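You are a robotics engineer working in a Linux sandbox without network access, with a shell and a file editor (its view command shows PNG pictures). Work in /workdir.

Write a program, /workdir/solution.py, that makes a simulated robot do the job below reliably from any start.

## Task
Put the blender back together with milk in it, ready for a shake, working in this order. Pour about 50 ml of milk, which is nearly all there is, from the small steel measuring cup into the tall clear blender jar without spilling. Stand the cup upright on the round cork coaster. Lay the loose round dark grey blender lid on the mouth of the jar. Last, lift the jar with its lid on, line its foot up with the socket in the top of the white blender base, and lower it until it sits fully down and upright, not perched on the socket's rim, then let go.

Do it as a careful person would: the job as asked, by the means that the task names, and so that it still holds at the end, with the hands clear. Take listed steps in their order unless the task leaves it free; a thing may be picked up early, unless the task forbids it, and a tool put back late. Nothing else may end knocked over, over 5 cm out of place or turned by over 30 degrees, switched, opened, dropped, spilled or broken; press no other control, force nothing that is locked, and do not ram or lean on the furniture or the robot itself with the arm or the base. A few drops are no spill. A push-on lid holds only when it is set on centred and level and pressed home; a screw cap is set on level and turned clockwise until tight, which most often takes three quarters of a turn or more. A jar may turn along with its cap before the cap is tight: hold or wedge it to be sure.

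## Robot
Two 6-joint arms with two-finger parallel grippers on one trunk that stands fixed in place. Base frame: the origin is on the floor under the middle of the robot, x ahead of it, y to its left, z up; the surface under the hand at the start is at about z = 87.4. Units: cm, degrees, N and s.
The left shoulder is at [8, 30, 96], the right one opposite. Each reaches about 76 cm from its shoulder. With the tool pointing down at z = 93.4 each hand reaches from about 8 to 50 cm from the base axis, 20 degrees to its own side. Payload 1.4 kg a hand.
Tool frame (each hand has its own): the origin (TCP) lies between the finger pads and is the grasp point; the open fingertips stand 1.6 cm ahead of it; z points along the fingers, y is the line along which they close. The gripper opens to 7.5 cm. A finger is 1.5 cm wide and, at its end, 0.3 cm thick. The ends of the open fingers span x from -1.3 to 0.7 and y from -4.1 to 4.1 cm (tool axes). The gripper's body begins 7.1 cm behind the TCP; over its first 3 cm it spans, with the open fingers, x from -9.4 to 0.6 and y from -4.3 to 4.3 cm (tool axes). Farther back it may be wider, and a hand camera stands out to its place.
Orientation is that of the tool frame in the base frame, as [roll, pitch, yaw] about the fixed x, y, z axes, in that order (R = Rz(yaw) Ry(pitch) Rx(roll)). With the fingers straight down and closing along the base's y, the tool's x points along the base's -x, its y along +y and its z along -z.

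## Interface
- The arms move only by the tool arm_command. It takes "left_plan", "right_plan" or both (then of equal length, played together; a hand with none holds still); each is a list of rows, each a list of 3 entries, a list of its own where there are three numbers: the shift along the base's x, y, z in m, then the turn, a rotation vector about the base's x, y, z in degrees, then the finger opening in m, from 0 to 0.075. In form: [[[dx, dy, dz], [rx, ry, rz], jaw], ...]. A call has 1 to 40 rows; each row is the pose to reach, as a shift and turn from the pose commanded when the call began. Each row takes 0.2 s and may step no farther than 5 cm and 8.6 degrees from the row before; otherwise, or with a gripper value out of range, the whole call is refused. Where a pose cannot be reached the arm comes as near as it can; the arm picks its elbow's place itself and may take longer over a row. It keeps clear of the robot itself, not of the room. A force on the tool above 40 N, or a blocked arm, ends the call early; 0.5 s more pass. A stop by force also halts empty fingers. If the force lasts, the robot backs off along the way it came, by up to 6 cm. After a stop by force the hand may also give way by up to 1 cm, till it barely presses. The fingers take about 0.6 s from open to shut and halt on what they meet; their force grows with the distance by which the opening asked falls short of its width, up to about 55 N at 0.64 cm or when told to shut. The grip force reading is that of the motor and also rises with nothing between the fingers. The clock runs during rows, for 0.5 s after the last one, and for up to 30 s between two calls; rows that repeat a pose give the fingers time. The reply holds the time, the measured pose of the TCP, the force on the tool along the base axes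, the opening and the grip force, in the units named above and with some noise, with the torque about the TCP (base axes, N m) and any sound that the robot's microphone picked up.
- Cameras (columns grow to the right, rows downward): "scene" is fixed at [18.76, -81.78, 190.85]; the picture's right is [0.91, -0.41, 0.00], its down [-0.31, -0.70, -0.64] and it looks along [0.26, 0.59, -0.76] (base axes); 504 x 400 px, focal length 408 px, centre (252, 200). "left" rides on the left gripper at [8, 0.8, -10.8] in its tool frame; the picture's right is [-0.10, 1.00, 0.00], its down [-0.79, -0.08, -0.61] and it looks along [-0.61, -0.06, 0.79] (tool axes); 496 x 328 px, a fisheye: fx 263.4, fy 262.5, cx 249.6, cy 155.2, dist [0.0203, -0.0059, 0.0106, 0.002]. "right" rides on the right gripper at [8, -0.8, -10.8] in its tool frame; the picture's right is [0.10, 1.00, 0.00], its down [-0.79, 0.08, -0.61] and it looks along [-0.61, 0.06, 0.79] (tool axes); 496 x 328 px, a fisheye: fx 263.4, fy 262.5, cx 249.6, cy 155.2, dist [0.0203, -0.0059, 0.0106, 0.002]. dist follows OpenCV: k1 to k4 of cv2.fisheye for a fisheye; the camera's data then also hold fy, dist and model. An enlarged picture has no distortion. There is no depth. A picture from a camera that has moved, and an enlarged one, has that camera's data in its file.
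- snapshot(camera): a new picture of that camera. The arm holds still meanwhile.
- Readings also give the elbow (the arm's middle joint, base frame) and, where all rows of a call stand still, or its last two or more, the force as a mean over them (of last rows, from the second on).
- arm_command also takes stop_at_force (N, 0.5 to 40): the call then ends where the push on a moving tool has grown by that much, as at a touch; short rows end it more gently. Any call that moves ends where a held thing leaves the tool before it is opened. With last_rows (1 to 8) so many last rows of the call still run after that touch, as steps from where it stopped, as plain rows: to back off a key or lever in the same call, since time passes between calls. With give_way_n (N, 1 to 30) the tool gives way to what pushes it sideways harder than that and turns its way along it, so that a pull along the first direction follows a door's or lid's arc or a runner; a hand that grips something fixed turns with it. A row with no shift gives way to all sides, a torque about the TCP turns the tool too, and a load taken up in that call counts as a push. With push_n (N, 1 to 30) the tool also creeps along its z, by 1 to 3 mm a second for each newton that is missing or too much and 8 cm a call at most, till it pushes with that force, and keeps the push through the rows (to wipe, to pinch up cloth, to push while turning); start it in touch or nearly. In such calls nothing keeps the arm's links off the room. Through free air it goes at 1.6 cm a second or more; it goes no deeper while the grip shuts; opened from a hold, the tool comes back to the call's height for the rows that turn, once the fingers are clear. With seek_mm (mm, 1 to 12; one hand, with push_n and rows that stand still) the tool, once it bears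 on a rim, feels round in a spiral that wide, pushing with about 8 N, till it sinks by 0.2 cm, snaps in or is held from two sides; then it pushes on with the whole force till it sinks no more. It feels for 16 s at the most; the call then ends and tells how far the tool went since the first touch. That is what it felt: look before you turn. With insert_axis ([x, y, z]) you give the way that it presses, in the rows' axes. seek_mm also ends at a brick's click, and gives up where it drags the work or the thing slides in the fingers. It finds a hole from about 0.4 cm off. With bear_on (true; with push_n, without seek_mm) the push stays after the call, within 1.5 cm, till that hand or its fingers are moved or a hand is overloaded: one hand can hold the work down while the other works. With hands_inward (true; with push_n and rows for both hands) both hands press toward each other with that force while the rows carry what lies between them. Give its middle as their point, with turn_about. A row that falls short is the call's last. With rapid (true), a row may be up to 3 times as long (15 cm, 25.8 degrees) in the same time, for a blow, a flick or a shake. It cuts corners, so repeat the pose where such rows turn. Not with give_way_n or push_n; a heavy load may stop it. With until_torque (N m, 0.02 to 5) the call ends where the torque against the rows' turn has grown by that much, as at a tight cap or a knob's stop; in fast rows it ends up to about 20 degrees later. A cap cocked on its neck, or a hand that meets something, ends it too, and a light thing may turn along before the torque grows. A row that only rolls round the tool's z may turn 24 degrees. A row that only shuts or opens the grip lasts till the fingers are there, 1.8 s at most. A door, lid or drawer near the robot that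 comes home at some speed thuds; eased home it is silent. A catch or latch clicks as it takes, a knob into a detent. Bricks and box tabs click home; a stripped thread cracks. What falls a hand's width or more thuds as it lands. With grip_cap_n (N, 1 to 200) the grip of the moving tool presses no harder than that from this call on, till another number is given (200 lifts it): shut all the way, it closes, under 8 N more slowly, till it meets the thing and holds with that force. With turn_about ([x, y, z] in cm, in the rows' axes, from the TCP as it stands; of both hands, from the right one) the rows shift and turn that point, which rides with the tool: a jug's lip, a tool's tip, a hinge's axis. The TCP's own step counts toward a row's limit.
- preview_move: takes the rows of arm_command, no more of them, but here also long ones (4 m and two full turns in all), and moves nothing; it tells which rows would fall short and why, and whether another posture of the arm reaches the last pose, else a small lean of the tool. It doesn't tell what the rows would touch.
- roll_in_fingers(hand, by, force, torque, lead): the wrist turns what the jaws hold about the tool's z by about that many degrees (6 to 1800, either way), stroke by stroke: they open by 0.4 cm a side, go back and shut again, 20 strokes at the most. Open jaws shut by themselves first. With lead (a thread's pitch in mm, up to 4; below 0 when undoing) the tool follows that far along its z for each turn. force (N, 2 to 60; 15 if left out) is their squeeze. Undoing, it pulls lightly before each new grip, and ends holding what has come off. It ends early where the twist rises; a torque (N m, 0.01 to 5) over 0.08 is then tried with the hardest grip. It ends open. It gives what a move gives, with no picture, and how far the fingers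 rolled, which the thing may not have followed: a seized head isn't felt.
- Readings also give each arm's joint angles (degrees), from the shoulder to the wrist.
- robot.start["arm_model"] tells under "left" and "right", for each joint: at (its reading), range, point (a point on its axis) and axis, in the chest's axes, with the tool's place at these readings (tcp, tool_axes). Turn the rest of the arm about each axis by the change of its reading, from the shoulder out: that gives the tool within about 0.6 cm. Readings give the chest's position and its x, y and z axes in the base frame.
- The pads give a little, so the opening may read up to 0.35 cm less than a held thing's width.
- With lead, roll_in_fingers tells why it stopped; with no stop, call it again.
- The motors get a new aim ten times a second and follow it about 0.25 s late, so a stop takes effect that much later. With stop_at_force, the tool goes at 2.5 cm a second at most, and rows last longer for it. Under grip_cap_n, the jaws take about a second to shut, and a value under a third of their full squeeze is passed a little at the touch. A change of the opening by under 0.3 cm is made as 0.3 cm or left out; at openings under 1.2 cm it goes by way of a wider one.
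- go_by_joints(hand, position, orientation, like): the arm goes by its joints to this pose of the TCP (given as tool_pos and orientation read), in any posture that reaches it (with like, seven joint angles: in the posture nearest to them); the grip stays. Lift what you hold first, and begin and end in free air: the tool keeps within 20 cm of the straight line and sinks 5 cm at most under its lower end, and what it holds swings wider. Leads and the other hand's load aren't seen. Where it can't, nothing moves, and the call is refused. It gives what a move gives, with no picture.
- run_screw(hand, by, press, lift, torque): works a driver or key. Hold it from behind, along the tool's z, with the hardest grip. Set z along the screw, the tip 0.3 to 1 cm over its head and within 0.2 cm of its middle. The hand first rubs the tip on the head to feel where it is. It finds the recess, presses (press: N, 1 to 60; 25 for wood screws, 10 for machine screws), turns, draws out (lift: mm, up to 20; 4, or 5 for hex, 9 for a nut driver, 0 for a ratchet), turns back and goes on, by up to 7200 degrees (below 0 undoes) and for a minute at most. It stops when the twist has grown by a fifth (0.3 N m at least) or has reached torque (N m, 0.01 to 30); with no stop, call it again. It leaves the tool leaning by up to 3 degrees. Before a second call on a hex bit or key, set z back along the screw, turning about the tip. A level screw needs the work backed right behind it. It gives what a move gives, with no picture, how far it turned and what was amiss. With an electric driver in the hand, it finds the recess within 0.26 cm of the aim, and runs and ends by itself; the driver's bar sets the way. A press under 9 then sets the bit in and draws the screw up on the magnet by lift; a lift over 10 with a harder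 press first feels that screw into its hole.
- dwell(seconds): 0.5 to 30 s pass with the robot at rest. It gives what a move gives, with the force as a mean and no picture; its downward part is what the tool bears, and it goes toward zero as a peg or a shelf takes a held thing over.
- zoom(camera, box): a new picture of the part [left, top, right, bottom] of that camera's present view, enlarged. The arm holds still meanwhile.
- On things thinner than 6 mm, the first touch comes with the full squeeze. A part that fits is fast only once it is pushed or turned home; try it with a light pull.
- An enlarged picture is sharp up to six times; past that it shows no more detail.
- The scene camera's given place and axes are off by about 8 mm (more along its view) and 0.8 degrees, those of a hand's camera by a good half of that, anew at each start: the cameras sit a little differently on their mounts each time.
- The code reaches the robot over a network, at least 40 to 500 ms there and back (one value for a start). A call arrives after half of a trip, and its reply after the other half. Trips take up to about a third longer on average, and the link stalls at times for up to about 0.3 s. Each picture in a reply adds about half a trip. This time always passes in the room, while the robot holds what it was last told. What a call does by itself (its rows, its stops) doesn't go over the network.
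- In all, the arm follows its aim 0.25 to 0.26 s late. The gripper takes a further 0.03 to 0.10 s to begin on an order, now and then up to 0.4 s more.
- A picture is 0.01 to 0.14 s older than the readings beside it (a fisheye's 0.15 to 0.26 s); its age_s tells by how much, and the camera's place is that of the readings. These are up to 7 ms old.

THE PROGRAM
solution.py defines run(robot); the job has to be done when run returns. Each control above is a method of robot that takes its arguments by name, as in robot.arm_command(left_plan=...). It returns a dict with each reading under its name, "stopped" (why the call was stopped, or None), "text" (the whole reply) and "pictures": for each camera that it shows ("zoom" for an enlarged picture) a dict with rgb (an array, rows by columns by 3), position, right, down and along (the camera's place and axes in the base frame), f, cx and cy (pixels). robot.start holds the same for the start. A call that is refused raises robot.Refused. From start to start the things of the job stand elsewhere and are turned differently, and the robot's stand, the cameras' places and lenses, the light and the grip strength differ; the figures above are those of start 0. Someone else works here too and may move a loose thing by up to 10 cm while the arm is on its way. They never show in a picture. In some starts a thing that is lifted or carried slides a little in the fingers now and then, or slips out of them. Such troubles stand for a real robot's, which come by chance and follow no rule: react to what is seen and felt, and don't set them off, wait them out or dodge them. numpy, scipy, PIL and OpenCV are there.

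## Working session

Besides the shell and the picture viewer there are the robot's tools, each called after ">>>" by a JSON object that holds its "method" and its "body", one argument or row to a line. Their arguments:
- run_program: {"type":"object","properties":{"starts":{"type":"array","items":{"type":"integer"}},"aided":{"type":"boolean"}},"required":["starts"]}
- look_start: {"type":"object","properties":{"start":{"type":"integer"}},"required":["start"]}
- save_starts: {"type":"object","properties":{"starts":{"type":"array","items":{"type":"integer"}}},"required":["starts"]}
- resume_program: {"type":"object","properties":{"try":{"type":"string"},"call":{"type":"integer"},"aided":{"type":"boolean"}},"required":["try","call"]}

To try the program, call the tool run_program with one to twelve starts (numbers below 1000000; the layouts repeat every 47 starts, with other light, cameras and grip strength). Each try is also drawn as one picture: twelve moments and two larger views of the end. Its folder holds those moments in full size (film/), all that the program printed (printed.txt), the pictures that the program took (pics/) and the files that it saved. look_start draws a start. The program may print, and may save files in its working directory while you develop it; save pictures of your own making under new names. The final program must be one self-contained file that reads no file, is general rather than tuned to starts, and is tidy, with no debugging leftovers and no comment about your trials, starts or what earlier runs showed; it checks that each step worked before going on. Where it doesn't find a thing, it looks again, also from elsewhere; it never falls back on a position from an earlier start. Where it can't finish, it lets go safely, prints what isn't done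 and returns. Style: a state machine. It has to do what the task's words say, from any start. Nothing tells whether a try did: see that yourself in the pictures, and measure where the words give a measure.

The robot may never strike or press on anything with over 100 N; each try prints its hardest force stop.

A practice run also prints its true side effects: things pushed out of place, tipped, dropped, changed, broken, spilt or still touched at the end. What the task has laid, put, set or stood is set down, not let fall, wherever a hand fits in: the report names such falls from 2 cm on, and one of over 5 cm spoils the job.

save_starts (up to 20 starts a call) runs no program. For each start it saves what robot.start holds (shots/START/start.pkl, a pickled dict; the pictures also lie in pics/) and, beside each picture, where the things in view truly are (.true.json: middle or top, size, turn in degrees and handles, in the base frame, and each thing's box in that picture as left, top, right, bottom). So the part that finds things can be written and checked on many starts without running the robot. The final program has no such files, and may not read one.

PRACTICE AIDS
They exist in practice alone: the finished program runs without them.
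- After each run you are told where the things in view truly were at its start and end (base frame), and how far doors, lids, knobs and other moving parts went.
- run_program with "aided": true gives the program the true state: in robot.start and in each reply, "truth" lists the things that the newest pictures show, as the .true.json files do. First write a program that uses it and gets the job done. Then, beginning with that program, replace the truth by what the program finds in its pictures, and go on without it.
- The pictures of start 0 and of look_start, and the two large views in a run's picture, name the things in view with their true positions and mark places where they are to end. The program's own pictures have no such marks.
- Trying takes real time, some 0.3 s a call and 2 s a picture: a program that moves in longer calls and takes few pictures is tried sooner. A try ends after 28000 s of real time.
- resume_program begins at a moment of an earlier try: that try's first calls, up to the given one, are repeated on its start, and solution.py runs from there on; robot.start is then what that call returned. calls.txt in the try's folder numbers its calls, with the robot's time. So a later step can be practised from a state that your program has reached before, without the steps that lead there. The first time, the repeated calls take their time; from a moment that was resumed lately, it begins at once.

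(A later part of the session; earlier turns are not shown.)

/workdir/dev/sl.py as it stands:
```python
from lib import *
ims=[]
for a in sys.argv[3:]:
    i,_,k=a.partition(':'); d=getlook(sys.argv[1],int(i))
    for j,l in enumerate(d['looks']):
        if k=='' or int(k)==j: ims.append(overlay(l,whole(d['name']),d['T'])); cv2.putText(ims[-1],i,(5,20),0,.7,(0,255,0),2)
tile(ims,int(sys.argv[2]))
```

>>> {"method": "run_program", "body": {
  "starts": [485,486,494,495,496,497,498,499,500,501,502,503],
  "aided": true
}}

```text
start 485: the program ran to its end; ended at 690 s after 499 calls; force stops 0; side effects: none; picture: runs/060_start485/film.png
truly, at the start (base frame, cm): measuring cup middle [50.0, -20.5, 94.0], turned -59.0 degrees; blender jar middle [54.6, 0.0, 102.4], turned 180.0 degrees; cork coaster middle [53.5, 16.0, 91.6], turned -81.0 degrees; blender jar lid middle [50.0, -40.0, 93.5], turned -180.0 degrees; blender base jar seat top [76.5, -16.5, 104.9], turned -80.0 degrees; knotted salt sachet middle [47.5, 48.5, 95.5], turned 180.0 degrees; blender base dial middle [66.7, -18.2, 98.4], turned to 0.0 degrees (shut 0.0, open 140.0); kettle switch middle [69.4, -31.0, 95.2], turned to 0.0 degrees (shut 0.0, open 14.0); pot cupboard right door middle [39.9, 37.1, 48.7], turned to 0.0 degrees (shut 0.0, open 100.0); broccoli floret middle [68.2, 18.7, 105.2], turned -104.0 degrees; broccoli floret middle [68.3, 15.1, 101.3], turned -31.0 degrees; crumpled freezer bag middle [57.0, 64.0, 93.1], turned 180.0 degrees; breakfast top drawer middle [57.8, -1.7, 70.4], slid to 0.0 (shut 0.0, open 40.0); broccoli floret middle [71.4, 13.5, 96.0], turned -87.0 degrees
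truly, at the end (base frame, cm): measuring cup middle [50.1, 15.2, 94.5], turned -167.0 degrees; blender jar middle [75.1, -18.6, 115.9], turned 59.0 degrees; cork coaster middle [53.7, 16.2, 91.6], turned -81.0 degrees; blender jar lid middle [76.4, -16.3, 128.4], turned -153.0 degrees; aluminium dutch pot lid middle [-7.3, -66.5, 104.8], turned -155.0 degrees; aluminium dutch pot middle [-7.3, -66.5, 97.7], turned -155.0 degrees; knotted salt sachet middle [47.5, 48.5, 95.5], turned 180.0 degrees; coffee maker brew button middle [41.0, -70.0, 118.6], slid to -0.0 (shut 0.0, open 0.3)
truly, parts that move: blender base dial turns from 0 (shut) to 140 (open) degrees: 0 at the start, 0 to 0 on the way, 0 at the end; kettle switch turns from 0 (shut) to 14 (open) degrees: 0 at the start, 0 to 0 on the way, 0 at the end; pot cupboard right door turns from 0 (shut) to 100 (open) degrees: 0 at the start, 0 to 0 on the way, 0 at the end; breakfast top drawer slides from 0 (shut) to 400 (open) mm: 0 at the start, 0 to 0 on the way, 0 at the end; coffee maker brew button slides from 0 (shut) to 3 (open) mm: -0 at the start, -0 to -0 on the way, -0 at the end; kettle lid turns from 0 (shut) to 82 (open) degrees: -0 at the start, -0 to -0 on the way, -0 at the end; toaster cancel button slides from 0 (shut) to 2 (open) mm: -0 at the start, -0 to -0 on the way, -0 at the end; toaster browning dial turns from 0 (shut) to 250 (open) degrees: 100 at the start, 100 to 100 on the way, 100 at the end
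take_cup: stopped in row 5 (right hand): the held thing left the tool; the commanded pose is now the measured one
pour: the cup has slid in the fingers
About 50 of 66 ml are in the jar.
place_jar: the jar has slid in the fingers
The blender is ready.

start 486: the program ran to its end; ended at 658 s after 403 calls; force stops 0; side effects: none; picture: runs/060_start486/film.png
truly, at the start (base frame, cm): measuring cup middle [51.9, -21.4, 94.0], turned 136.0 degrees; blender jar middle [48.9, -2.3, 102.4], turned -13.0 degrees; cork coaster middle [43.8, 23.2, 91.6], turned 141.0 degrees; blender jar lid middle [50.0, -40.0, 93.5], turned -180.0 degrees; blender base jar seat top [76.5, -16.5, 104.9], turned -80.0 degrees; knotted salt sachet middle [47.5, 48.5, 95.5], turned 180.0 degrees; blender base dial middle [66.7, -18.2, 98.4], turned to 0.0 degrees (shut 0.0, open 140.0); kettle switch middle [69.4, -31.0, 95.2], turned to 0.0 degrees (shut 0.0, open 14.0); pot cupboard right door middle [39.9, 37.1, 48.7], turned to 0.0 degrees (shut 0.0, open 100.0); broccoli floret middle [68.2, 18.7, 105.2], turned -104.0 degrees; broccoli floret middle [68.3, 15.1, 101.3], turned -31.0 degrees; breakfast top drawer middle [57.8, -1.7, 70.4], slid to 0.0 (shut 0.0, open 40.0); crumpled freezer bag middle [57.0, 64.0, 93.1], turned 180.0 degrees; broccoli floret middle [71.4, 13.5, 96.0], turned -87.0 degrees
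truly, at the end (base frame, cm): measuring cup middle [40.4, 25.3, 94.5], turned 149.0 degrees; blender jar middle [74.4, -14.7, 115.9], turned -44.0 degrees; cork coaster middle [43.9, 23.2, 91.6], turned 141.0 degrees; blender jar lid middle [76.3, -16.5, 128.4], turned -147.0 degrees; aluminium dutch pot lid middle [-7.3, -66.5, 104.8], turned -155.0 degrees; aluminium dutch pot middle [-7.3, -66.5, 97.7], turned -155.0 degrees; knotted salt sachet middle [47.5, 48.5, 95.5], turned 180.0 degrees
truly, parts that move: blender base dial turns from 0 (shut) to 140 (open) degrees: 0 at the start, 0 to 0 on the way, 0 at the end; kettle switch turns from 0 (shut) to 14 (open) degrees: 0 at the start, 0 to 0 on the way, 0 at the end; pot cupboard right door turns from 0 (shut) to 100 (open) degrees: 0 at the start, 0 to 0 on the way, 0 at the end; breakfast top drawer slides from 0 (shut) to 400 (open) mm: 0 at the start, 0 to 0 on the way, 0 at the end; coffee maker brew button slides from 0 (shut) to 3 (open) mm: -0 at the start, -0 to -0 on the way, -0 at the end; kettle lid turns from 0 (shut) to 82 (open) degrees: -0 at the start, -0 to -0 on the way, -0 at the end; toaster cancel button slides from 0 (shut) to 2 (open) mm: -0 at the start, -0 to -0 on the way, -0 at the end; toaster browning dial turns from 0 (shut) to 250 (open) degrees: 100 at the start, 100 to 100 on the way, 100 at the end
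stand_cup: the cup has slid in the fingers
About 47 of 66 ml are in the jar.
The blender is ready.

start 494: the program ran to its end; ended at 599 s after 405 calls; force stops 0; side effects: none; picture: runs/060_start494/film.png
truly, at the start (base frame, cm): measuring cup middle [51.5, -30.7, 94.0], turned -173.0 degrees; blender jar middle [54.6, -15.0, 102.4], turned 180.0 degrees; cork coaster middle [45.4, 15.2, 91.6], turned -130.0 degrees; blender jar lid middle [50.0, -55.0, 93.5], turned -180.0 degrees; blender base jar seat top [76.5, -31.5, 104.9], turned -80.0 degrees; knotted salt sachet middle [47.5, 33.5, 95.5], turned 180.0 degrees; crumpled freezer bag middle [57.0, 49.0, 93.1], turned 180.0 degrees; small cutting board middle [56.0, 53.5, 91.6], turned -180.0 degrees; breakfast top drawer middle [57.8, -16.7, 70.4], slid to 0.0 (shut 0.0, open 40.0); blender base dial middle [66.7, -33.2, 98.4], turned to 0.0 degrees (shut 0.0, open 140.0); pot cupboard right door middle [39.9, 22.1, 48.7], turned to 0.0 degrees (shut 0.0, open 100.0); kettle switch middle [69.4, -46.0, 95.2], turned to 0.0 degrees (shut 0.0, open 14.0)
truly, at the end (base frame, cm): measuring cup middle [42.3, 13.4, 94.5], turned -151.0 degrees; blender jar middle [74.6, -33.2, 115.9], turned 44.0 degrees; cork coaster middle [45.5, 15.5, 91.6], turned -131.0 degrees; blender jar lid middle [76.5, -31.3, 128.4], turned 136.0 degrees; blender base jar seat top [76.5, -31.5, 104.9], turned -80.0 degrees; knotted salt sachet middle [47.5, 33.5, 95.5], turned 180.0 degrees; small cutting board middle [56.0, 53.5, 91.6], turned -180.0 degrees; crumpled freezer bag middle [57.0, 49.0, 93.1], turned 180.0 degrees; aluminium dutch pot middle [-7.3, -81.5, 97.7], turned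 -155.0 degrees; aluminium dutch pot lid middle [-7.3, -81.5, 104.8], turned -155.0 degrees
truly, parts that move: breakfast top drawer slides from 0 (shut) to 400 (open) mm: 0 at the start, 0 to 0 on the way, 0 at the end; blender base dial turns from 0 (shut) to 140 (open) degrees: 0 at the start, 0 to 0 on the way, 0 at the end; pot cupboard right door turns from 0 (shut) to 100 (open) degrees: 0 at the start, 0 to 0 on the way, 0 at the end; kettle switch turns from 0 (shut) to 14 (open) degrees: 0 at the start, 0 to 0 on the way, 0 at the end; kettle lid turns from 0 (shut) to 82 (open) degrees: -0 at the start, -0 to -0 on the way, -0 at the end; toaster cancel button slides from 0 (shut) to 2 (open) mm: -0 at the start, -0 to -0 on the way, -0 at the end; toaster browning dial turns from 0 (shut) to 250 (open) degrees: 100 at the start, 100 to 100 on the way, 100 at the end; coffee maker brew button slides from 0 (shut) to 3 (open) mm: -0 at the start, -0 to -0 on the way, -0 at the end
About 52 of 59 ml are in the jar.
The blender is ready.

start 495: the program ran to its end; ended at 746 s after 475 calls; force stops 0; side effects: none; picture: runs/060_start495/film.png
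truly, at the start (base frame, cm): measuring cup middle [43.3, -23.9, 94.0], turned 21.0 degrees; blender jar middle [52.6, -0.2, 102.4], turned -92.0 degrees; cork coaster middle [53.5, 20.3, 91.6], turned -165.0 degrees; blender jar lid middle [50.0, -40.0, 93.5], turned -180.0 degrees; blender base jar seat top [76.5, -16.5, 104.9], turned -80.0 degrees; knotted salt sachet middle [47.5, 48.5, 95.5], turned 180.0 degrees; kettle switch middle [69.4, -31.0, 95.2], turned to 0.0 degrees (shut 0.0, open 14.0); pot cupboard right door middle [39.9, 37.1, 48.7], turned to 0.0 degrees (shut 0.0, open 100.0); broccoli floret middle [68.3, 15.1, 101.3], turned -31.0 degrees; broccoli floret middle [68.2, 18.7, 105.2], turned -104.0 degrees; crumpled freezer bag middle [57.0, 64.0, 93.1], turned 180.0 degrees; blender base dial middle [66.7, -18.2, 98.4], turned to 0.0 degrees (shut 0.0, open 140.0); coffee carafe middle [46.1, -76.3, 104.2], turned 138.0 degrees; broccoli floret middle [71.4, 13.5, 96.0], turned -87.0 degrees; broccoli floret middle [70.0, 10.7, 98.8], turned 165.0 degrees
truly, at the end (base frame, cm): measuring cup middle [50.3, 19.1, 94.5], turned -150.0 degrees; blender jar middle [74.7, -14.7, 115.9], turned -47.0 degrees; cork coaster middle [53.7, 20.6, 91.6], turned -166.0 degrees; blender jar lid middle [76.6, -16.6, 128.4], turned -74.0 degrees; aluminium dutch pot middle [-7.3, -66.5, 97.7], turned -155.0 degrees; aluminium dutch pot lid middle [-7.3, -66.5, 104.8], turned -155.0 degrees; knotted salt sachet middle [47.5, 48.5, 95.5], turned 180.0 degrees; coffee maker brew button middle [41.0, -70.0, 118.6], slid to -0.0 (shut 0.0, open 0.3)
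truly, parts that move: kettle switch turns from 0 (shut) to 14 (open) degrees: 0 at the start, 0 to 0 on the way, 0 at the end; pot cupboard right door turns from 0 (shut) to 100 (open) degrees: 0 at the start, 0 to 0 on the way, 0 at the end; blender base dial turns from 0 (shut) to 140 (open) degrees: 0 at the start, 0 to 0 on the way, 0 at the end; coffee maker brew button slides from 0 (shut) to 3 (open) mm: -0 at the start, -0 to -0 on the way, -0 at the end; kettle lid turns from 0 (shut) to 82 (open) degrees: -0 at the start, -0 to -0 on the way, -0 at the end; breakfast top drawer slides from 0 (shut) to 400 (open) mm: 0 at the start, 0 to 0 on the way, 0 at the end; toaster cancel button slides from 0 (shut) to 2 (open) mm: -0 at the start, -0 to -0 on the way, -0 at the end; toaster browning dial turns from 0 (shut) to 250 (open) degrees: 100 at the start, 100 to 100 on the way, 100 at the end
take_cup: the cup has slid in the fingers
About 51 of 67 ml are in the jar.
The blender is ready.

start 496: the program ran to its end; ended at 709 s after 521 calls; force stops 0; side effects: none; picture: runs/060_start496/film.png
truly, at the start (base frame, cm): measuring cup middle [42.4, -20.3, 94.0], turned 64.0 degrees; blender jar middle [54.6, 0.0, 102.4], turned 180.0 degrees; cork coaster middle [41.6, 25.1, 91.6], turned 156.0 degrees; blender jar lid middle [50.0, -40.0, 93.5], turned -180.0 degrees; blender base jar seat top [76.5, -16.5, 104.9], turned -80.0 degrees; knotted salt sachet middle [47.5, 48.5, 95.5], turned 180.0 degrees; kettle switch middle [69.4, -31.0, 95.2], turned to 0.0 degrees (shut 0.0, open 14.0); pot cupboard right door middle [39.9, 37.1, 48.7], turned to 0.0 degrees (shut 0.0, open 100.0); broccoli floret middle [68.2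, 18.7, 105.2], turned -104.0 degrees; broccoli floret middle [68.3, 15.1, 101.3], turned -31.0 degrees; broccoli floret middle [70.7, 17.2, 97.1], turned 115.0 degrees; crumpled freezer bag middle [57.0, 64.0, 93.1], turned 180.0 degrees; blender base dial middle [66.7, -18.2, 98.4], turned to 0.0 degrees (shut 0.0, open 140.0); broccoli floret middle [71.4, 13.5, 96.0], turned -87.0 degrees; broccoli floret middle [70.0, 10.7, 98.8], turned 165.0 degrees
truly, at the end (base frame, cm): measuring cup middle [38.8, 28.2, 94.5], turned 133.0 degrees; blender jar middle [75.2, -18.7, 115.9], turned 59.0 degrees; cork coaster middle [41.8, 25.1, 91.6], turned 156.0 degrees; blender jar lid middle [76.5, -16.5, 128.4], turned -155.0 degrees; aluminium dutch pot middle [-7.3, -66.5, 97.7], turned -155.0 degrees; aluminium dutch pot lid middle [-7.3, -66.5, 104.8], turned -155.0 degrees; knotted salt sachet middle [47.5, 48.5, 95.5], turned 180.0 degrees
truly, parts that move: kettle switch turns from 0 (shut) to 14 (open) degrees: 0 at the start, 0 to 0 on the way, 0 at the end; pot cupboard right door turns from 0 (shut) to 100 (open) degrees: 0 at the start, 0 to 0 on the way, 0 at the end; blender base dial turns from 0 (shut) to 140 (open) degrees: 0 at the start, 0 to 0 on the way, 0 at the end; breakfast top drawer slides from 0 (shut) to 400 (open) mm: 0 at the start, 0 to 0 on the way, 0 at the end; coffee maker brew button slides from 0 (shut) to 3 (open) mm: -0 at the start, -0 to -0 on the way, -0 at the end; toaster cancel button slides from 0 (shut) to 2 (open) mm: -0 at the start, -0 to -0 on the way, -0 at the end; kettle lid turns from 0 (shut) to 82 (open) degrees: -0 at the start, -0 to -0 on the way, -0 at the end; toaster browning dial turns from 0 (shut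) to 250 (open) degrees: 100 at the start, 100 to 100 on the way, 100 at the end
About 50 of 66 ml are in the jar.
place_jar: the jar is not where the hand went for it
place_jar: the jar is not where the hand went for it
place_jar: the jar is not where the hand went for it
place_jar: the jar is not where the hand went for it
place_jar: the jar is not where the hand went for it
place_jar: the jar is not where the hand went for it
The blender is ready.

start 497: the program ran to its end; ended at 728 s after 431 calls; force stops 0; side effects: none; picture: runs/060_start497/film.png
truly, at the start (base frame, cm): measuring cup middle [47.1, -19.2, 94.0], turned 102.0 degrees; blender jar middle [54.6, 0.0, 102.4], turned 180.0 degrees; cork coaster middle [41.4, 28.7, 91.6], turned -103.0 degrees; blender jar lid middle [50.0, -40.0, 93.5], turned -180.0 degrees; blender base jar seat top [76.5, -16.5, 104.9], turned -80.0 degrees; knotted salt sachet middle [47.5, 48.5, 95.5], turned 180.0 degrees; blender base dial middle [66.7, -18.2, 98.4], turned to 0.0 degrees (shut 0.0, open 140.0); kettle switch middle [69.4, -31.0, 95.2], turned to 0.0 degrees (shut 0.0, open 14.0); pot cupboard right door middle [39.9, 37.1, 48.7], turned to 0.0 degrees (shut 0.0, open 100.0); broccoli floret middle [68.2, 18.7, 105.2], turned -104.0 degrees; broccoli floret middle [68.3, 15.1, 101.3], turned -31.0 degrees; crumpled freezer bag middle [57.0, 64.0, 93.1], turned 180.0 degrees; breakfast top drawer middle [57.8, -1.7, 70.4], slid to 0.0 (shut 0.0, open 40.0); broccoli floret middle [71.4, 13.5, 96.0], turned -87.0 degrees
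truly, at the end (base frame, cm): measuring cup middle [38.0, 30.8, 94.5], turned 148.0 degrees; blender jar middle [74.5, -18.4, 115.9], turned 45.0 degrees; cork coaster middle [41.6, 28.8, 91.6], turned -104.0 degrees; blender jar lid middle [76.3, -16.5, 128.4], turned -103.0 degrees; blender base jar seat top [76.5, -16.5, 104.9], turned -80.0 degrees; aluminium dutch pot lid middle [-7.3, -66.5, 104.8], turned -155.0 degrees; aluminium dutch pot middle [-7.3, -66.5, 97.7], turned -155.0 degrees; knotted salt sachet middle [47.5, 48.5, 95.5], turned 180.0 degrees; coffee maker brew button middle [41.0, -70.0, 118.6], slid to -0.0 (shut 0.0, open 0.3)
truly, parts that move: blender base dial turns from 0 (shut) to 140 (open) degrees: 0 at the start, 0 to 0 on the way, 0 at the end; kettle switch turns from 0 (shut) to 14 (open) degrees: 0 at the start, 0 to 0 on the way, 0 at the end; pot cupboard right door turns from 0 (shut) to 100 (open) degrees: 0 at the start, 0 to 0 on the way, 0 at the end; breakfast top drawer slides from 0 (shut) to 400 (open) mm: 0 at the start, 0 to 0 on the way, 0 at the end; coffee maker brew button slides from 0 (shut) to 3 (open) mm: -0 at the start, -0 to -0 on the way, -0 at the end; toaster cancel button slides from 0 (shut) to 2 (open) mm: -0 at the start, -0 to -0 on the way, -0 at the end; kettle lid turns from 0 (shut) to 82 (open) degrees: -0 at the start, -0 to -0 on the way, -0 at the end; toaster browning dial turns from 0 (shut) to 250 (open) degrees: 100 at the start, 100 to 100 on the way, 100 at the end
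About 53 of 64 ml are in the jar.
The blender is ready.

start 498: the program ran to its end; ended at 785 s after 426 calls; force stops 0; side effects: none; picture: runs/060_start498/film.png
truly, at the start (base frame, cm): measuring cup middle [47.6, -30.9, 94.0], turned 10.0 degrees; blender jar middle [49.8, -12.0, 102.4], turned -74.0 degrees; cork coaster middle [52.7, 11.0, 91.6], turned 57.0 degrees; blender jar lid middle [50.0, -50.0, 93.5], turned -180.0 degrees; blender base jar seat top [76.5, -26.5, 104.9], turned -80.0 degrees; knotted salt sachet middle [47.5, 38.5, 95.5], turned 180.0 degrees; aluminium dutch pot middle [-7.3, -76.5, 97.7], turned -155.0 degrees; crumpled freezer bag middle [57.0, 54.0, 93.1], turned 180.0 degrees; coffee carafe middle [46.1, -86.3, 104.2], turned 138.0 degrees; small cutting board middle [56.0, 58.5, 91.6], turned -180.0 degrees; coffee maker brew button middle [41.0, -80.0, 118.6], slid to -0.0 (shut 0.0, open 0.3); corner cupboard door middle [25.3, -69.9, 48.7], turned to 0.0 degrees (shut 0.0, open 100.0); pot cupboard right door middle [39.9, 27.1, 48.7], turned to 0.0 degrees (shut 0.0, open 100.0)
truly, at the end (base frame, cm): measuring cup middle [48.9, 10.3, 94.5], turned -166.0 degrees; blender jar middle [74.6, -24.6, 115.9], turned -46.0 degrees; cork coaster middle [52.8, 11.2, 91.6], turned 56.0 degrees; blender jar lid middle [76.5, -26.5, 128.4], turned -60.0 degrees; knotted salt sachet middle [47.5, 38.5, 95.5], turned 180.0 degrees; aluminium dutch pot lid middle [-7.3, -76.5, 104.8], turned -155.0 degrees; aluminium dutch pot middle [-7.3, -76.5, 97.7], turned -155.0 degrees; crumpled freezer bag middle [57.0, 54.0, 93.1], turned 180.0 degrees; small cutting board middle [56.0, 58.5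, 91.6], turned -180.0 degrees
truly, parts that move: coffee maker brew button slides from 0 (shut) to 3 (open) mm: -0 at the start, -0 to -0 on the way, -0 at the end; corner cupboard door turns from 0 (shut) to 100 (open) degrees: 0 at the start, 0 to 0 on the way, 0 at the end; pot cupboard right door turns from 0 (shut) to 100 (open) degrees: 0 at the start, 0 to 0 on the way, 0 at the end; blender base dial turns from 0 (shut) to 140 (open) degrees: 0 at the start, 0 to 0 on the way, 0 at the end; breakfast top drawer slides from 0 (shut) to 400 (open) mm: 0 at the start, 0 to 0 on the way, 0 at the end; kettle switch turns from 0 (shut) to 14 (open) degrees: 0 at the start, 0 to 0 on the way, 0 at the end; kettle lid turns from 0 (shut) to 82 (open) degrees: -0 at the start, -0 to -0 on the way, -0 at the end; toaster cancel button slides from 0 (shut) to 2 (open) mm: -0 at the start, -0 to -0 on the way, -0 at the end
About 51 of 66 ml are in the jar.
The blender is ready.

start 499: the program ran to its end; ended at 548 s after 380 calls; force stops 0; side effects: none; picture: runs/060_start499/film.png
truly, at the start (base frame, cm): measuring cup middle [44.7, -23.8, 94.0], turned -170.0 degrees; blender jar middle [54.6, -10.0, 102.4], turned 180.0 degrees; cork coaster middle [50.7, 11.2, 91.6], turned 79.0 degrees; blender jar lid middle [50.0, -50.0, 93.5], turned -180.0 degrees; blender base jar seat top [76.5, -26.5, 104.9], turned -80.0 degrees; knotted salt sachet middle [47.5, 38.5, 95.5], turned 180.0 degrees; crumpled freezer bag middle [57.0, 54.0, 93.1], turned 180.0 degrees; small cutting board middle [56.0, 58.5, 91.6], turned -180.0 degrees; blender base dial middle [66.7, -28.2, 98.4], turned to 0.0 degrees (shut 0.0, open 140.0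); pot cupboard right door middle [39.9, 27.1, 48.7], turned to 0.0 degrees (shut 0.0, open 100.0); kettle switch middle [69.4, -41.0, 95.2], turned to 0.0 degrees (shut 0.0, open 14.0); breakfast top drawer middle [57.8, -11.7, 70.4], slid to 0.0 (shut 0.0, open 40.0)
truly, at the end (base frame, cm): measuring cup middle [47.7, 9.7, 94.5], turned -152.0 degrees; blender jar middle [74.5, -28.3, 115.9], turned 45.0 degrees; cork coaster middle [51.0, 11.6, 91.6], turned 78.0 degrees; blender jar lid middle [76.3, -26.5, 128.4], turned -155.0 degrees; blender base jar seat top [76.5, -26.5, 104.9], turned -80.0 degrees; knotted salt sachet middle [47.5, 38.5, 95.5], turned 180.0 degrees; aluminium dutch pot lid middle [-7.3, -76.5, 104.8], turned -155.0 degrees; aluminium dutch pot middle [-7.3, -76.5, 97.7], turned -155.0 degrees; crumpled freezer bag middle [57.0, 54.0, 93.1], turned 180.0 degrees
truly, parts that move: blender base dial turns from 0 (shut) to 140 (open) degrees: 0 at the start, 0 to 0 on the way, 0 at the end; pot cupboard right door turns from 0 (shut) to 100 (open) degrees: 0 at the start, 0 to 0 on the way, 0 at the end; kettle switch turns from 0 (shut) to 14 (open) degrees: 0 at the start, 0 to 0 on the way, 0 at the end; breakfast top drawer slides from 0 (shut) to 400 (open) mm: 0 at the start, 0 to 0 on the way, 0 at the end; kettle lid turns from 0 (shut) to 82 (open) degrees: -0 at the start, -0 to -0 on the way, -0 at the end; coffee maker brew button slides from 0 (shut) to 3 (open) mm: -0 at the start, -0 to -0 on the way, -0 at the end; toaster cancel button slides from 0 (shut) to 2 (open) mm: -0 at the start, -0 to -0 on the way, -0 at the end; toaster browning dial turns from 0 (shut) to 250 (open) degrees: 100 at the start, 100 to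 100 on the way, 100 at the end
About 56 of 66 ml are in the jar.
The blender is ready.

start 500: the program ran to its end; ended at 625 s after 416 calls; force stops 0; side effects: none; picture: runs/060_start500/film.png
truly, at the start (base frame, cm): measuring cup middle [45.9, -27.7, 94.0], turned -1.0 degrees; blender jar middle [46.5, -11.0, 102.4], turned 85.0 degrees; cork coaster middle [46.2, 15.6, 91.6], turned 101.0 degrees; blender jar lid middle [50.0, -50.0, 93.5], turned -180.0 degrees; blender base jar seat top [76.5, -26.5, 104.9], turned -80.0 degrees; knotted salt sachet middle [47.5, 38.5, 95.5], turned 180.0 degrees; crumpled freezer bag middle [57.0, 54.0, 93.1], turned 180.0 degrees; small cutting board middle [56.0, 58.5, 91.6], turned -180.0 degrees; blender base dial middle [66.7, -28.2, 98.4], turned to 0.0 degrees (shut 0.0, open 140.0); kettle switch middle [69.4, -41.0, 95.2], turned to 0.0 degrees (shut 0.0, open 14.0); pot cupboard right door middle [39.9, 27.1, 48.7], turned to 0.0 degrees (shut 0.0, open 100.0); breakfast top drawer middle [57.8, -11.7, 70.4], slid to 0.0 (shut 0.0, open 40.0)
truly, at the end (base frame, cm): measuring cup middle [43.2, 13.3, 94.5], turned -145.0 degrees; blender jar middle [74.6, -28.2, 115.9], turned 45.0 degrees; cork coaster middle [46.3, 15.8, 91.6], turned 101.0 degrees; blender jar lid middle [76.5, -26.3, 128.4], turned -101.0 degrees; blender base jar seat top [76.5, -26.5, 104.9], turned -80.0 degrees; aluminium dutch pot lid middle [-7.3, -76.5, 104.8], turned -155.0 degrees; aluminium dutch pot middle [-7.3, -76.5, 97.7], turned -155.0 degrees
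truly, parts that move: blender base dial turns from 0 (shut) to 140 (open) degrees: 0 at the start, 0 to 0 on the way, 0 at the end; kettle switch turns from 0 (shut) to 14 (open) degrees: 0 at the start, 0 to 0 on the way, 0 at the end; pot cupboard right door turns from 0 (shut) to 100 (open) degrees: 0 at the start, 0 to 0 on the way, 0 at the end; breakfast top drawer slides from 0 (shut) to 400 (open) mm: 0 at the start, 0 to 0 on the way, 0 at the end; coffee maker brew button slides from 0 (shut) to 3 (open) mm: -0 at the start, -0 to -0 on the way, -0 at the end; kettle lid turns from 0 (shut) to 82 (open) degrees: -0 at the start, -0 to -0 on the way, -0 at the end; toaster cancel button slides from 0 (shut) to 2 (open) mm: -0 at the start, -0 to -0 on the way, -0 at the end; toaster browning dial turns from 0 (shut) to 250 (open) degrees: 100 at the start, 100 to 100 on the way, 100 at the end
take_cup: the cup has slid in the fingers
About 52 of 67 ml are in the jar.
The blender is ready.

start 501: the program ran to its end; ended at 517 s after 350 calls; force stops 0; side effects: none; picture: runs/060_start501/film.png
truly, at the start (base frame, cm): measuring cup middle [50.8, -35.2, 94.0], turned 170.0 degrees; blender jar middle [45.8, -10.0, 102.4], turned 163.0 degrees; cork coaster middle [53.2, 12.8, 91.6], turned 89.0 degrees; blender jar lid middle [50.0, -50.0, 93.5], turned -180.0 degrees; blender base jar seat top [76.5, -26.5, 104.9], turned -80.0 degrees; knotted salt sachet middle [47.5, 38.5, 95.5], turned 180.0 degrees; aluminium dutch pot middle [-7.3, -76.5, 97.7], turned -155.0 degrees; crumpled freezer bag middle [57.0, 54.0, 93.1], turned 180.0 degrees; coffee carafe middle [46.1, -86.3, 104.2], turned 138.0 degrees; aluminium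 dutch pot lid middle [-7.3, -76.5, 104.8], turned -155.0 degrees; small cutting board middle [56.0, 58.5, 91.6], turned -180.0 degrees; corner cupboard door middle [25.3, -69.9, 48.7], turned to 0.0 degrees (shut 0.0, open 100.0); pot cupboard right door middle [39.9, 27.1, 48.7], turned to 0.0 degrees (shut 0.0, open 100.0)
truly, at the end (base frame, cm): measuring cup middle [49.5, 11.5, 94.5], turned -164.0 degrees; blender jar middle [74.6, -28.2, 115.9], turned 45.0 degrees; cork coaster middle [53.3, 12.9, 91.6], turned 89.0 degrees; blender jar lid middle [76.5, -26.4, 128.4], turned 164.0 degrees; knotted salt sachet middle [47.5, 38.5, 95.5], turned 180.0 degrees; aluminium dutch pot lid middle [-7.3, -76.5, 104.8], turned -155.0 degrees; aluminium dutch pot middle [-7.3, -76.5, 97.7], turned -155.0 degrees
truly, parts that move: corner cupboard door turns from 0 (shut) to 100 (open) degrees: 0 at the start, 0 to 0 on the way, 0 at the end; pot cupboard right door turns from 0 (shut) to 100 (open) degrees: 0 at the start, 0 to 0 on the way, 0 at the end; blender base dial turns from 0 (shut) to 140 (open) degrees: 0 at the start, 0 to 0 on the way, 0 at the end; kettle switch turns from 0 (shut) to 14 (open) degrees: 0 at the start, 0 to 0 on the way, 0 at the end; breakfast top drawer slides from 0 (shut) to 400 (open) mm: 0 at the start, 0 to 0 on the way, 0 at the end; kettle lid turns from 0 (shut) to 82 (open) degrees: -0 at the start, -0 to -0 on the way, -0 at the end; coffee maker brew button slides from 0 (shut) to 3 (open) mm: -0 at the start, -0 to -0 on the way, -0 at the end; toaster lever slides from 0 (shut) to 74 (open) mm: -0 at the start, -0 to -0 on the way, -0 at the end
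stand_cup: the cup has slid in the fingers
About 57 of 66 ml are in the jar.
seat_jar: the closed jar has slid in the fingers
The blender is ready.

start 502: the program ran to its end; ended at 668 s after 477 calls; force stops 0; side effects: none; picture: runs/060_start502/film.png
truly, at the start (base frame, cm): measuring cup middle [47.8, -21.2, 94.0], turned -3.0 degrees; blender jar middle [47.4, -5.0, 102.4], turned -94.0 degrees; cork coaster middle [43.3, 23.0, 91.6], turned -94.0 degrees; blender jar lid middle [50.0, -40.0, 93.5], turned -180.0 degrees; blender base jar seat top [76.5, -16.5, 104.9], turned -80.0 degrees; knotted salt sachet middle [47.5, 48.5, 95.5], turned 180.0 degrees; blender base dial middle [66.7, -18.2, 98.4], turned to 0.0 degrees (shut 0.0, open 140.0); kettle switch middle [69.4, -31.0, 95.2], turned to 0.0 degrees (shut 0.0, open 14.0); pot cupboard right door middle [39.9, 37.1, 48.7], turned to 0.0 degrees (shut 0.0, open 100.0); broccoli floret middle [68.2, 18.7, 105.2], turned -104.0 degrees; broccoli floret middle [68.3, 15.1, 101.3], turned -31.0 degrees; crumpled freezer bag middle [57.0, 64.0, 93.1], turned 180.0 degrees; breakfast top drawer middle [57.8, -1.7, 70.4], slid to 0.0 (shut 0.0, open 40.0); broccoli floret middle [71.4, 13.5, 96.0], turned -87.0 degrees
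truly, at the end (base frame, cm): measuring cup middle [40.7, 26.0, 94.5], turned 134.0 degrees; blender jar middle [74.5, -14.6, 115.9], turned -46.0 degrees; cork coaster middle [43.7, 23.4, 91.6], turned -94.0 degrees; blender jar lid middle [76.4, -16.5, 128.4], turned -78.0 degrees; aluminium dutch pot lid middle [-7.3, -66.5, 104.8], turned -155.0 degrees; aluminium dutch pot middle [-7.3, -66.5, 97.7], turned -155.0 degrees; knotted salt sachet middle [47.5, 48.5, 95.5], turned 180.0 degrees
truly, parts that move: blender base dial turns from 0 (shut) to 140 (open) degrees: 0 at the start, 0 to 0 on the way, 0 at the end; kettle switch turns from 0 (shut) to 14 (open) degrees: 0 at the start, 0 to 0 on the way, 0 at the end; pot cupboard right door turns from 0 (shut) to 100 (open) degrees: 0 at the start, 0 to 0 on the way, 0 at the end; breakfast top drawer slides from 0 (shut) to 400 (open) mm: 0 at the start, 0 to 0 on the way, 0 at the end; coffee maker brew button slides from 0 (shut) to 3 (open) mm: -0 at the start, -0 to -0 on the way, -0 at the end; kettle lid turns from 0 (shut) to 82 (open) degrees: -0 at the start, -0 to -0 on the way, -0 at the end; toaster cancel button slides from 0 (shut) to 2 (open) mm: -0 at the start, -0 to -0 on the way, -0 at the end; toaster browning dial turns from 0 (shut) to 250 (open) degrees: 100 at the start, 100 to 100 on the way, 100 at the end
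stand_cup: the cup stands off the middle of the coaster
About 50 of 67 ml are in the jar.
The blender is ready.

start 503: the program ran to its end; ended at 704 s after 543 calls; force stops 0; side effects: none; picture: runs/060_start503/film.png
truly, at the start (base frame, cm): measuring cup middle [44.5, -21.6, 94.0], turned 37.0 degrees; blender jar middle [48.8, 1.8, 102.4], turned -175.0 degrees; cork coaster middle [52.1, 23.2, 91.6], turned -19.0 degrees; blender jar lid middle [50.0, -40.0, 93.5], turned -180.0 degrees; blender base jar seat top [76.5, -16.5, 104.9], turned -80.0 degrees; knotted salt sachet middle [47.5, 48.5, 95.5], turned 180.0 degrees; pot cupboard right door middle [39.9, 37.1, 48.7], turned to 0.0 degrees (shut 0.0, open 100.0); kettle switch middle [69.4, -31.0, 95.2], turned to 0.0 degrees (shut 0.0, open 14.0); broccoli floret middle [70.2, 20.8, 100.8], turned -107.0 degrees; broccoli floret middle [68.2, 18.7, 105.2], turned -104.0 degrees; broccoli floret middle [68.3, 15.1, 101.3], turned -31.0 degrees; crumpled freezer bag middle [57.0, 64.0, 93.1], turned 180.0 degrees; blender base dial middle [66.7, -18.2, 98.4], turned to 0.0 degrees (shut 0.0, open 140.0); coffee carafe middle [46.1, -76.3, 104.2], turned 138.0 degrees; broccoli floret middle [71.4, 13.5, 96.0], turned -87.0 degrees
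truly, at the end (base frame, cm): measuring cup middle [42.1, -19.8, 94.0], turned 119.0 degrees; blender jar middle [48.8, 1.8, 102.4], turned -175.0 degrees; cork coaster middle [52.1, 23.2, 91.6], turned -19.0 degrees; blender jar lid middle [50.0, -40.0, 93.5], turned -180.0 degrees; blender base jar seat top [76.5, -16.5, 104.9], turned -80.0 degrees; aluminium dutch pot lid middle [-7.3, -66.5, 104.8], turned -155.0 degrees; aluminium dutch pot middle [-7.3, -66.5, 97.7], turned -155.0 degrees; coffee carafe middle [46.1, -76.3, 104.2], turned 138.0 degrees
truly, parts that move: pot cupboard right door turns from 0 (shut) to 100 (open) degrees: 0 at the start, 0 to 0 on the way, 0 at the end; kettle switch turns from 0 (shut) to 14 (open) degrees: 0 at the start, 0 to 0 on the way, 0 at the end; blender base dial turns from 0 (shut) to 140 (open) degrees: 0 at the start, 0 to 0 on the way, 0 at the end; coffee maker brew button slides from 0 (shut) to 3 (open) mm: -0 at the start, -0 to -0 on the way, -0 at the end; kettle lid turns from 0 (shut) to 82 (open) degrees: -0 at the start, -0 to -0 on the way, -0 at the end; toaster cancel button slides from 0 (shut) to 2 (open) mm: -0 at the start, -0 to -0 on the way, -0 at the end; toaster browning dial turns from 0 (shut) to 250 (open) degrees: 100 at the start, 100 to 100 on the way, 100 at the end; breakfast top drawer slides from 0 (shut) to 400 (open) mm: 0 at the start, 0 to 0 on the way, 0 at the end
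take_cup: the cup has slid in the fingers
take_cup: the cup is not where the hand went for it
take_cup: the cup is not where the hand went for it
take_cup: the cup is not where the hand went for it
take_cup: the cup is not where the hand went for it
take_cup: the cup is not where the hand went for it
take_cup: the cup is not where the hand went for it
take_cup: the cup is not where the hand went for it
take_cup: the cup is not where the hand went for it
take_cup: the cup is not where the hand went for it
take_cup: the cup is not where the hand went for it
take_cup: the cup is not where the hand went for it
take_cup: the cup is not where the hand went for it
take_cup: the cup is not where the hand went for it
take_cup: the cup is not where the hand went for it
take_cup: the cup is not where the hand went for it
take_cup: the cup is not where the hand went for it
take_cup: the cup is not where the hand went for it
take_cup: the cup is not where the hand went for it
take_cup: the cup is not where the hand went for it
take_cup: the cup is not where the hand went for it
take_cup: the cup is not where the hand went for it
take_cup: the cup is not where the hand went for it
take_cup: the cup is not where the hand went for it
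Not done: pour the milk; stand the cup on the coaster; lay the lid on the jar; seat the jar in the base
```

```bash
cd /workdir; grep -v "missing?" runs/060_start503/log.txt | sed -n '22,62p' | cut -c1-230; echo; grep -v "missing?" runs/060_start496/log.txt | grep -n -m1 -B8 -A14 "not where" | cut -c1-230
```

```text
 195 #121 held cup (43.11,-24.09,93.66 h48.6 t0.7) d [ 0.84 -0.22 -0.11] [-0.8 -0.4  8.3] [0.41 0.48] w 0.46 F 56.8 TRUE [44.5, -21.1, 96.3] y48.0 t2 z93.4 L14
 195 #121 PRINT take_cup: the cup has slid in the fingers
 195 #121 == recover real 433 cpu 65 pics 73
 198 #123 == take_cup real 439 cpu 65 pics 74
 198 #124 refine jar True (47.26,2.18,91.40 h6.6 t0.0) d [0.   0.01 0.  ] [0.55] TRUE [48.8, 1.8, 102.4] y-175.0 t0 z91.4 L15
 198 #124 plan cup 5.1 right rim25 (45.36,-22.62,91.40 h120.0 t0.0)
 198 #127 held cup (43.15,-24.04,93.62 h48.9 t0.2) d [ 0.04  0.06 -0.04] [ 0.7 -0.3  0.3] [0.42 0.5 ] w 0.46 F 56.6 TRUE [44.5, -21.0, 96.4] y49.0 t2 z93.4 L16
 213 #132 held cup (45.40,-22.19,94.09 h121.1 t4.7) d [ 0.1   0.39 -0.06] [4.1 0.8 0.7] [0.47 0.59] w 0.43 F 56.5 TRUE [42.0, -19.6, 96.9] y120.0 t5 z93.6 L17
 213 #134 held cup (45.39,-22.18,94.10 h120.9 t4.8) d [-0.01  0.02  0.01] [ 0.2  0.  -0.2] [0.48 0.61] w 0.43 F 56.5 TRUE [42.0, -19.6, 96.9] y120.0 t5 z93.6 L18
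 221 #139 held cup (45.30,-22.63,93.92 h120.4 t0.2) d [ 0.01 -0.01 -0.  ] [-0.2 -0.1  0.3] [0.47 0.59] w 0.43 F 56.4 TRUE [41.9, -19.8, 96.4] y119.0 t0 z93.8 L19
 229 #143 lowered [ 0.03 -0.09  0.08]
 234 #148 refine cup True (45.39,-22.60,91.40 h119.6 t0.0) d [-0.    0.11  0.  ] [0.32 0.5 ] TRUE [42.1, -19.8, 94.0] y119.0 t0 z91.4 L20
 236 #149 == take_cup real 534 cpu 75 pics 87
 236 #150 refine cup True (45.37,-22.74,91.40 h119.1 t0.0) d [-0.02 -0.13  0.  ] [0.39] TRUE [42.1, -19.8, 94.0] y119.0 t0 z91.4 L21
 236 #151 refine jar True (47.24,2.17,91.40 h6.7 t0.0) d [-0.03 -0.01  0.  ] [0.52] TRUE [48.8, 1.8, 102.4] y-175.0 t0 z91.4 L22
 236 #151 plan cup 0.0 left hdl52 None
 270 #167 fit cup (45.51,-22.93,91.40 h-21.7 t0.0) d [ 0.14 -0.19] sure 1.09 [0.39] [0.39] TRUE [42.1, -19.8, 94.0] y119.0 t0 z91.4 L24
 270 #168 fit cup (45.49,-22.84,91.40 h-22.6 t0.0) d [-0.02  0.09] sure 1.08 [0.48] [0.32] TRUE [42.1, -19.8, 94.0] y119.0 t0 z91.4 L25
 270 #168 PRINT take_cup: the cup is not where the hand went for it
 270 #168 == recover real 632 cpu 82 pics 99
 273 #170 == take_cup real 636 cpu 82 pics 100
 273 #171 refine cup True (45.51,-22.87,91.40 h-22.2 t0.0) d [ 0.02 -0.03  0.  ] [0.45] TRUE [42.1, -19.8, 94.0] y119.0 t0 z91.4 L26
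 273 #172 refine jar True (47.26,2.10,91.40 h6.6 t0.0) d [ 0.03 -0.07  0.  ] [0.5] TRUE [48.8, 1.8, 102.4] y-175.0 t0 z91.4 L27
 273 #172 plan cup 7.9 right rim45 (45.36,-27.62,91.40 h105.0 t0.0)
 292 #184 fit cup (45.53,-22.90,91.40 h-22.1 t0.0) d [ 0.02 -0.03] sure 1.09 [0.42] [0.33] TRUE [42.1, -19.8, 94.0] y119.0 t0 z91.4 L28
 292 #185 fit cup (45.49,-22.84,91.40 h-22.6 t0.0) d [-0.04  0.06] sure 1.03 [0.48] [0.31] TRUE [42.1, -19.8, 94.0] y119.0 t0 z91.4 L29
 292 #185 PRINT take_cup: the cup is not where the hand went for it
 292 #185 == recover real 692 cpu 88 pics 110
 295 #187 == take_cup real 696 cpu 89 pics 111
 295 #188 refine cup True (45.51,-22.93,91.40 h-21.9 t0.0) d [ 0.02 -0.09  0.  ] [0.47] TRUE [42.1, -19.8, 94.0] y119.0 t0 z91.4 L30
 295 #189 refine jar True (47.27,2.11,91.40 h7.3 t0.0) d [0.   0.01 0.  ] [0.5] TRUE [48.8, 1.8, 102.4] y-175.0 t0 z91.4 L31
 295 #189 plan cup 8.3 right rim25 (45.36,-17.62,91.40 h-105.0 t0.0)
 312 #201 fit cup (45.57,-22.96,91.40 h-21.7 t0.0) d [ 0.06 -0.03] sure 1.07 [0.42] [0.32] TRUE [42.1, -19.8, 94.0] y119.0 t0 z91.4 L32
 312 #202 fit cup (45.49,-22.86,91.40 h-22.4 t0.0) d [-0.08  0.1 ] sure 1.04 [0.47] [0.31] TRUE [42.1, -19.8, 94.0] y119.0 t0 z91.4 L33
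 312 #202 PRINT take_cup: the cup is not where the hand went for it
 312 #202 == recover real 747 cpu 93 pics 121
 314 #204 == take_cup real 752 cpu 93 pics 122
 314 #205 refine cup True (45.50,-22.83,91.40 h-22.6 t0.0) d [0.01 0.03 0.  ] [0.48] TRUE [42.1, -19.8, 94.0] y119.0 t0 z91.4 L34
 314 #206 refine jar True (47.24,2.17,91.40 h6.9 t0.0) d [-0.03  0.06  0.  ] [0.51] TRUE [48.8, 1.8, 102.4] y-175.0 t0 z91.4 L35
 314 #206 plan cup 8.8 right rim45 (45.36,-22.62,91.40 h-105.0 t0.0)
 331 #218 fit cup (45.54,-22.89,91.40 h-22.1 t0.0) d [ 0.05 -0.06] sure 1.21 [0.43] [0.38] TRUE [42.1, -19.8, 94.0] y119.0 t0 z91.4 L36

52- 306 #217 refine cup True (41.16,25.50,91.90 h133.8 t0.0) d [ 0.01 -0.08  0.  ] [0.65] TRUE [38.8, 28.2, 94.5] y133.0 t0 z91.9 L35
53- 310 #223 milk 15.4 [12.4, 16.1] L36
54- 310 #223 PRINT About 50 of 66 ml are in the jar.
55- 311 #224 == place_jar real 838 cpu 100 pics 133
56- 311 #225 refine jar True (51.73,0.48,91.40 h0.8 t0.0) d [ 0.02 -0.02  0.  ] [0.34] TRUE [54.6, 0.0, 102.4] y-180.0 t0 z91.4 L37
57- 311 #225 plan jar 6.4 right b-99/l89/z13 (44.00,-7.57,91.40 h-75.0 t0.0)
58- 336 #239 fit jar (51.73,0.54,91.40 h0.8 t0.0) d [-0.    0.05] sure 1.27 [0.34] [0.27] TRUE [54.6, 0.0, 102.4] y-180.0 t0 z91.4 L38
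59- 336 #240 fit jar (51.79,0.42,91.40 h2.5 t0.0) d [ 0.06 -0.11] sure 1.25 [0.34] [0.26] TRUE [54.6, 0.0, 102.4] y-180.0 t0 z91.4 L39
60: 336 #240 PRINT place_jar: the jar is not where the hand went for it
61- 336 #240 == recover real 882 cpu 105 pics 143
62- 339 #242 == place_jar real 884 cpu 105 pics 144
63- 339 #243 refine jar True (51.72,0.49,91.40 h0.8 t0.0) d [-0.07  0.07  0.  ] [0.34] TRUE [54.6, 0.0, 102.4] y-180.0 t0 z91.4 L40
64- 339 #243 plan jar 6.6 right b-100/l96/z14 (44.00,-7.57,91.40 h-75.0 t0.0)
65- 363 #255 fit jar (51.73,0.57,91.40 h0.4 t0.0) d [0.   0.09] sure 1.26 [0.34] [0.26] TRUE [54.6, 0.0, 102.4] y-180.0 t0 z91.4 L41
66- 363 #256 fit jar (51.79,0.52,91.40 h2.1 t0.0) d [ 0.06 -0.05] sure 1.17 [0.35] [0.23] TRUE [54.6, 0.0, 102.4] y-180.0 t0 z91.4 L42
67- 363 #256 PRINT place_jar: the jar is not where the hand went for it
68- 363 #256 == recover real 931 cpu 114 pics 153
69- 365 #258 == place_jar real 934 cpu 114 pics 154
70- 365 #259 refine jar True (51.70,0.50,91.40 h0.2 t0.0) d [-0.08 -0.02  0.  ] [0.33] TRUE [54.6, 0.0, 102.4] y-180.0 t0 z91.4 L43
71- 365 #259 plan jar 7.3 right b-99/l89/z13 (44.00,-7.57,91.40 h-75.0 t0.0)
72- 386 #271 fit jar (51.72,0.53,91.40 h0.7 t0.0) d [0.02 0.03] sure 1.19 [0.34] [0.24] TRUE [54.6, 0.0, 102.4] y-180.0 t0 z91.4 L44
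73- 386 #272 fit jar (51.80,0.51,91.40 h2.0 t0.0) d [ 0.08 -0.02] sure 1.26 [0.34] [0.25] TRUE [54.6, 0.0, 102.4] y-180.0 t0 z91.4 L45
74- 386 #272 PRINT place_jar: the jar is not where the hand went for it
```

```bash
cd /workdir; grep "cal \|L23" runs/060_start503/log.txt runs/060_start496/log.txt | cut -c1-200; cd dev; export OMP_NUM_THREADS=1; python sl.py 060_start503 4 20 23 25; ls ../runs/060_start503/pics | sed -n '95,110p'; sed -n '150,170p' ../runs/060_start503/calls.txt | cut -c1-100
```

```text
runs/060_start503/log.txt: 168 #97 cal left 7 [-1.5  0.4 -0.8 -0.9 -1.4 -0.7 -0.3  0.1 -0.1 -0.3 -0.1  0.7  0.1 -0.   0. ]
runs/060_start503/log.txt: 168 #97 cal right 8 [ 0.1 -0.2 -0.1 -3.7 -1.1  0.2 -0.6  0.   0.4  0.   0.1 -0.2  0.3 -0.4 -0. ]
runs/060_start503/log.txt: 236 #152 missing? cup [0.09 0.54] TRUE [42.1, -19.8, 94.0] y119.0 t0 z91.4 L23
runs/060_start496/log.txt: 139 #85 cal left 8 [ 0.  -0.3 -0.2  2.3  2.9  1.3  0.1 -0.2 -0.4 -0.2 -0.4  0.4 -0.3 -0.   0. ]
runs/060_start496/log.txt: 139 #85 cal right 8 [ 1.1  0.3 -0.2  2.1  2.1 -5.   0.7  0.5 -0.3 -0.3  0.3  0.2 -0.1  0.1 -0.1]
runs/060_start496/log.txt: 234 #168 held cup (43.35,-18.34,105.72 h124.0 t2.3) d [-0.06 -0.23 -0.03] [-0.5  0.8 -0.6] [0.66 0.21] w 1.74 F 49.5 TRUE [40.9, -14.7, 107.8] y126.0 t2 z105.1 L23
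090_zoom.json
090_zoom.png
092_right.json
092_right.png
093_zoom.json
093_zoom.png
097_right.json
097_right.png
098_zoom.json
098_zoom.png
101_right.json
101_right.png
102_zoom.json
102_zoom.png
104_right.json
104_right.png
150 235.8 s zoom
151 236.3 s zoom
152 238.1 s zoom
153 238.5 s zoom
154 244.0 s arm_command
155 245.7 s arm_command
156 247.5 s zoom
157 253.5 s arm_command
158 253.7 s zoom
159 256.0 s arm_command
160 256.2 s zoom
161 258.2 s arm_command
162 258.4 s zoom
163 258.7 s snapshot
164 261.1 s zoom
165 265.8 s arm_command
166 270.4 s arm_command
167 270.6 s zoom
168 271.5 s zoom
169 272.1 s zoom
170 273.2 s arm_command
```

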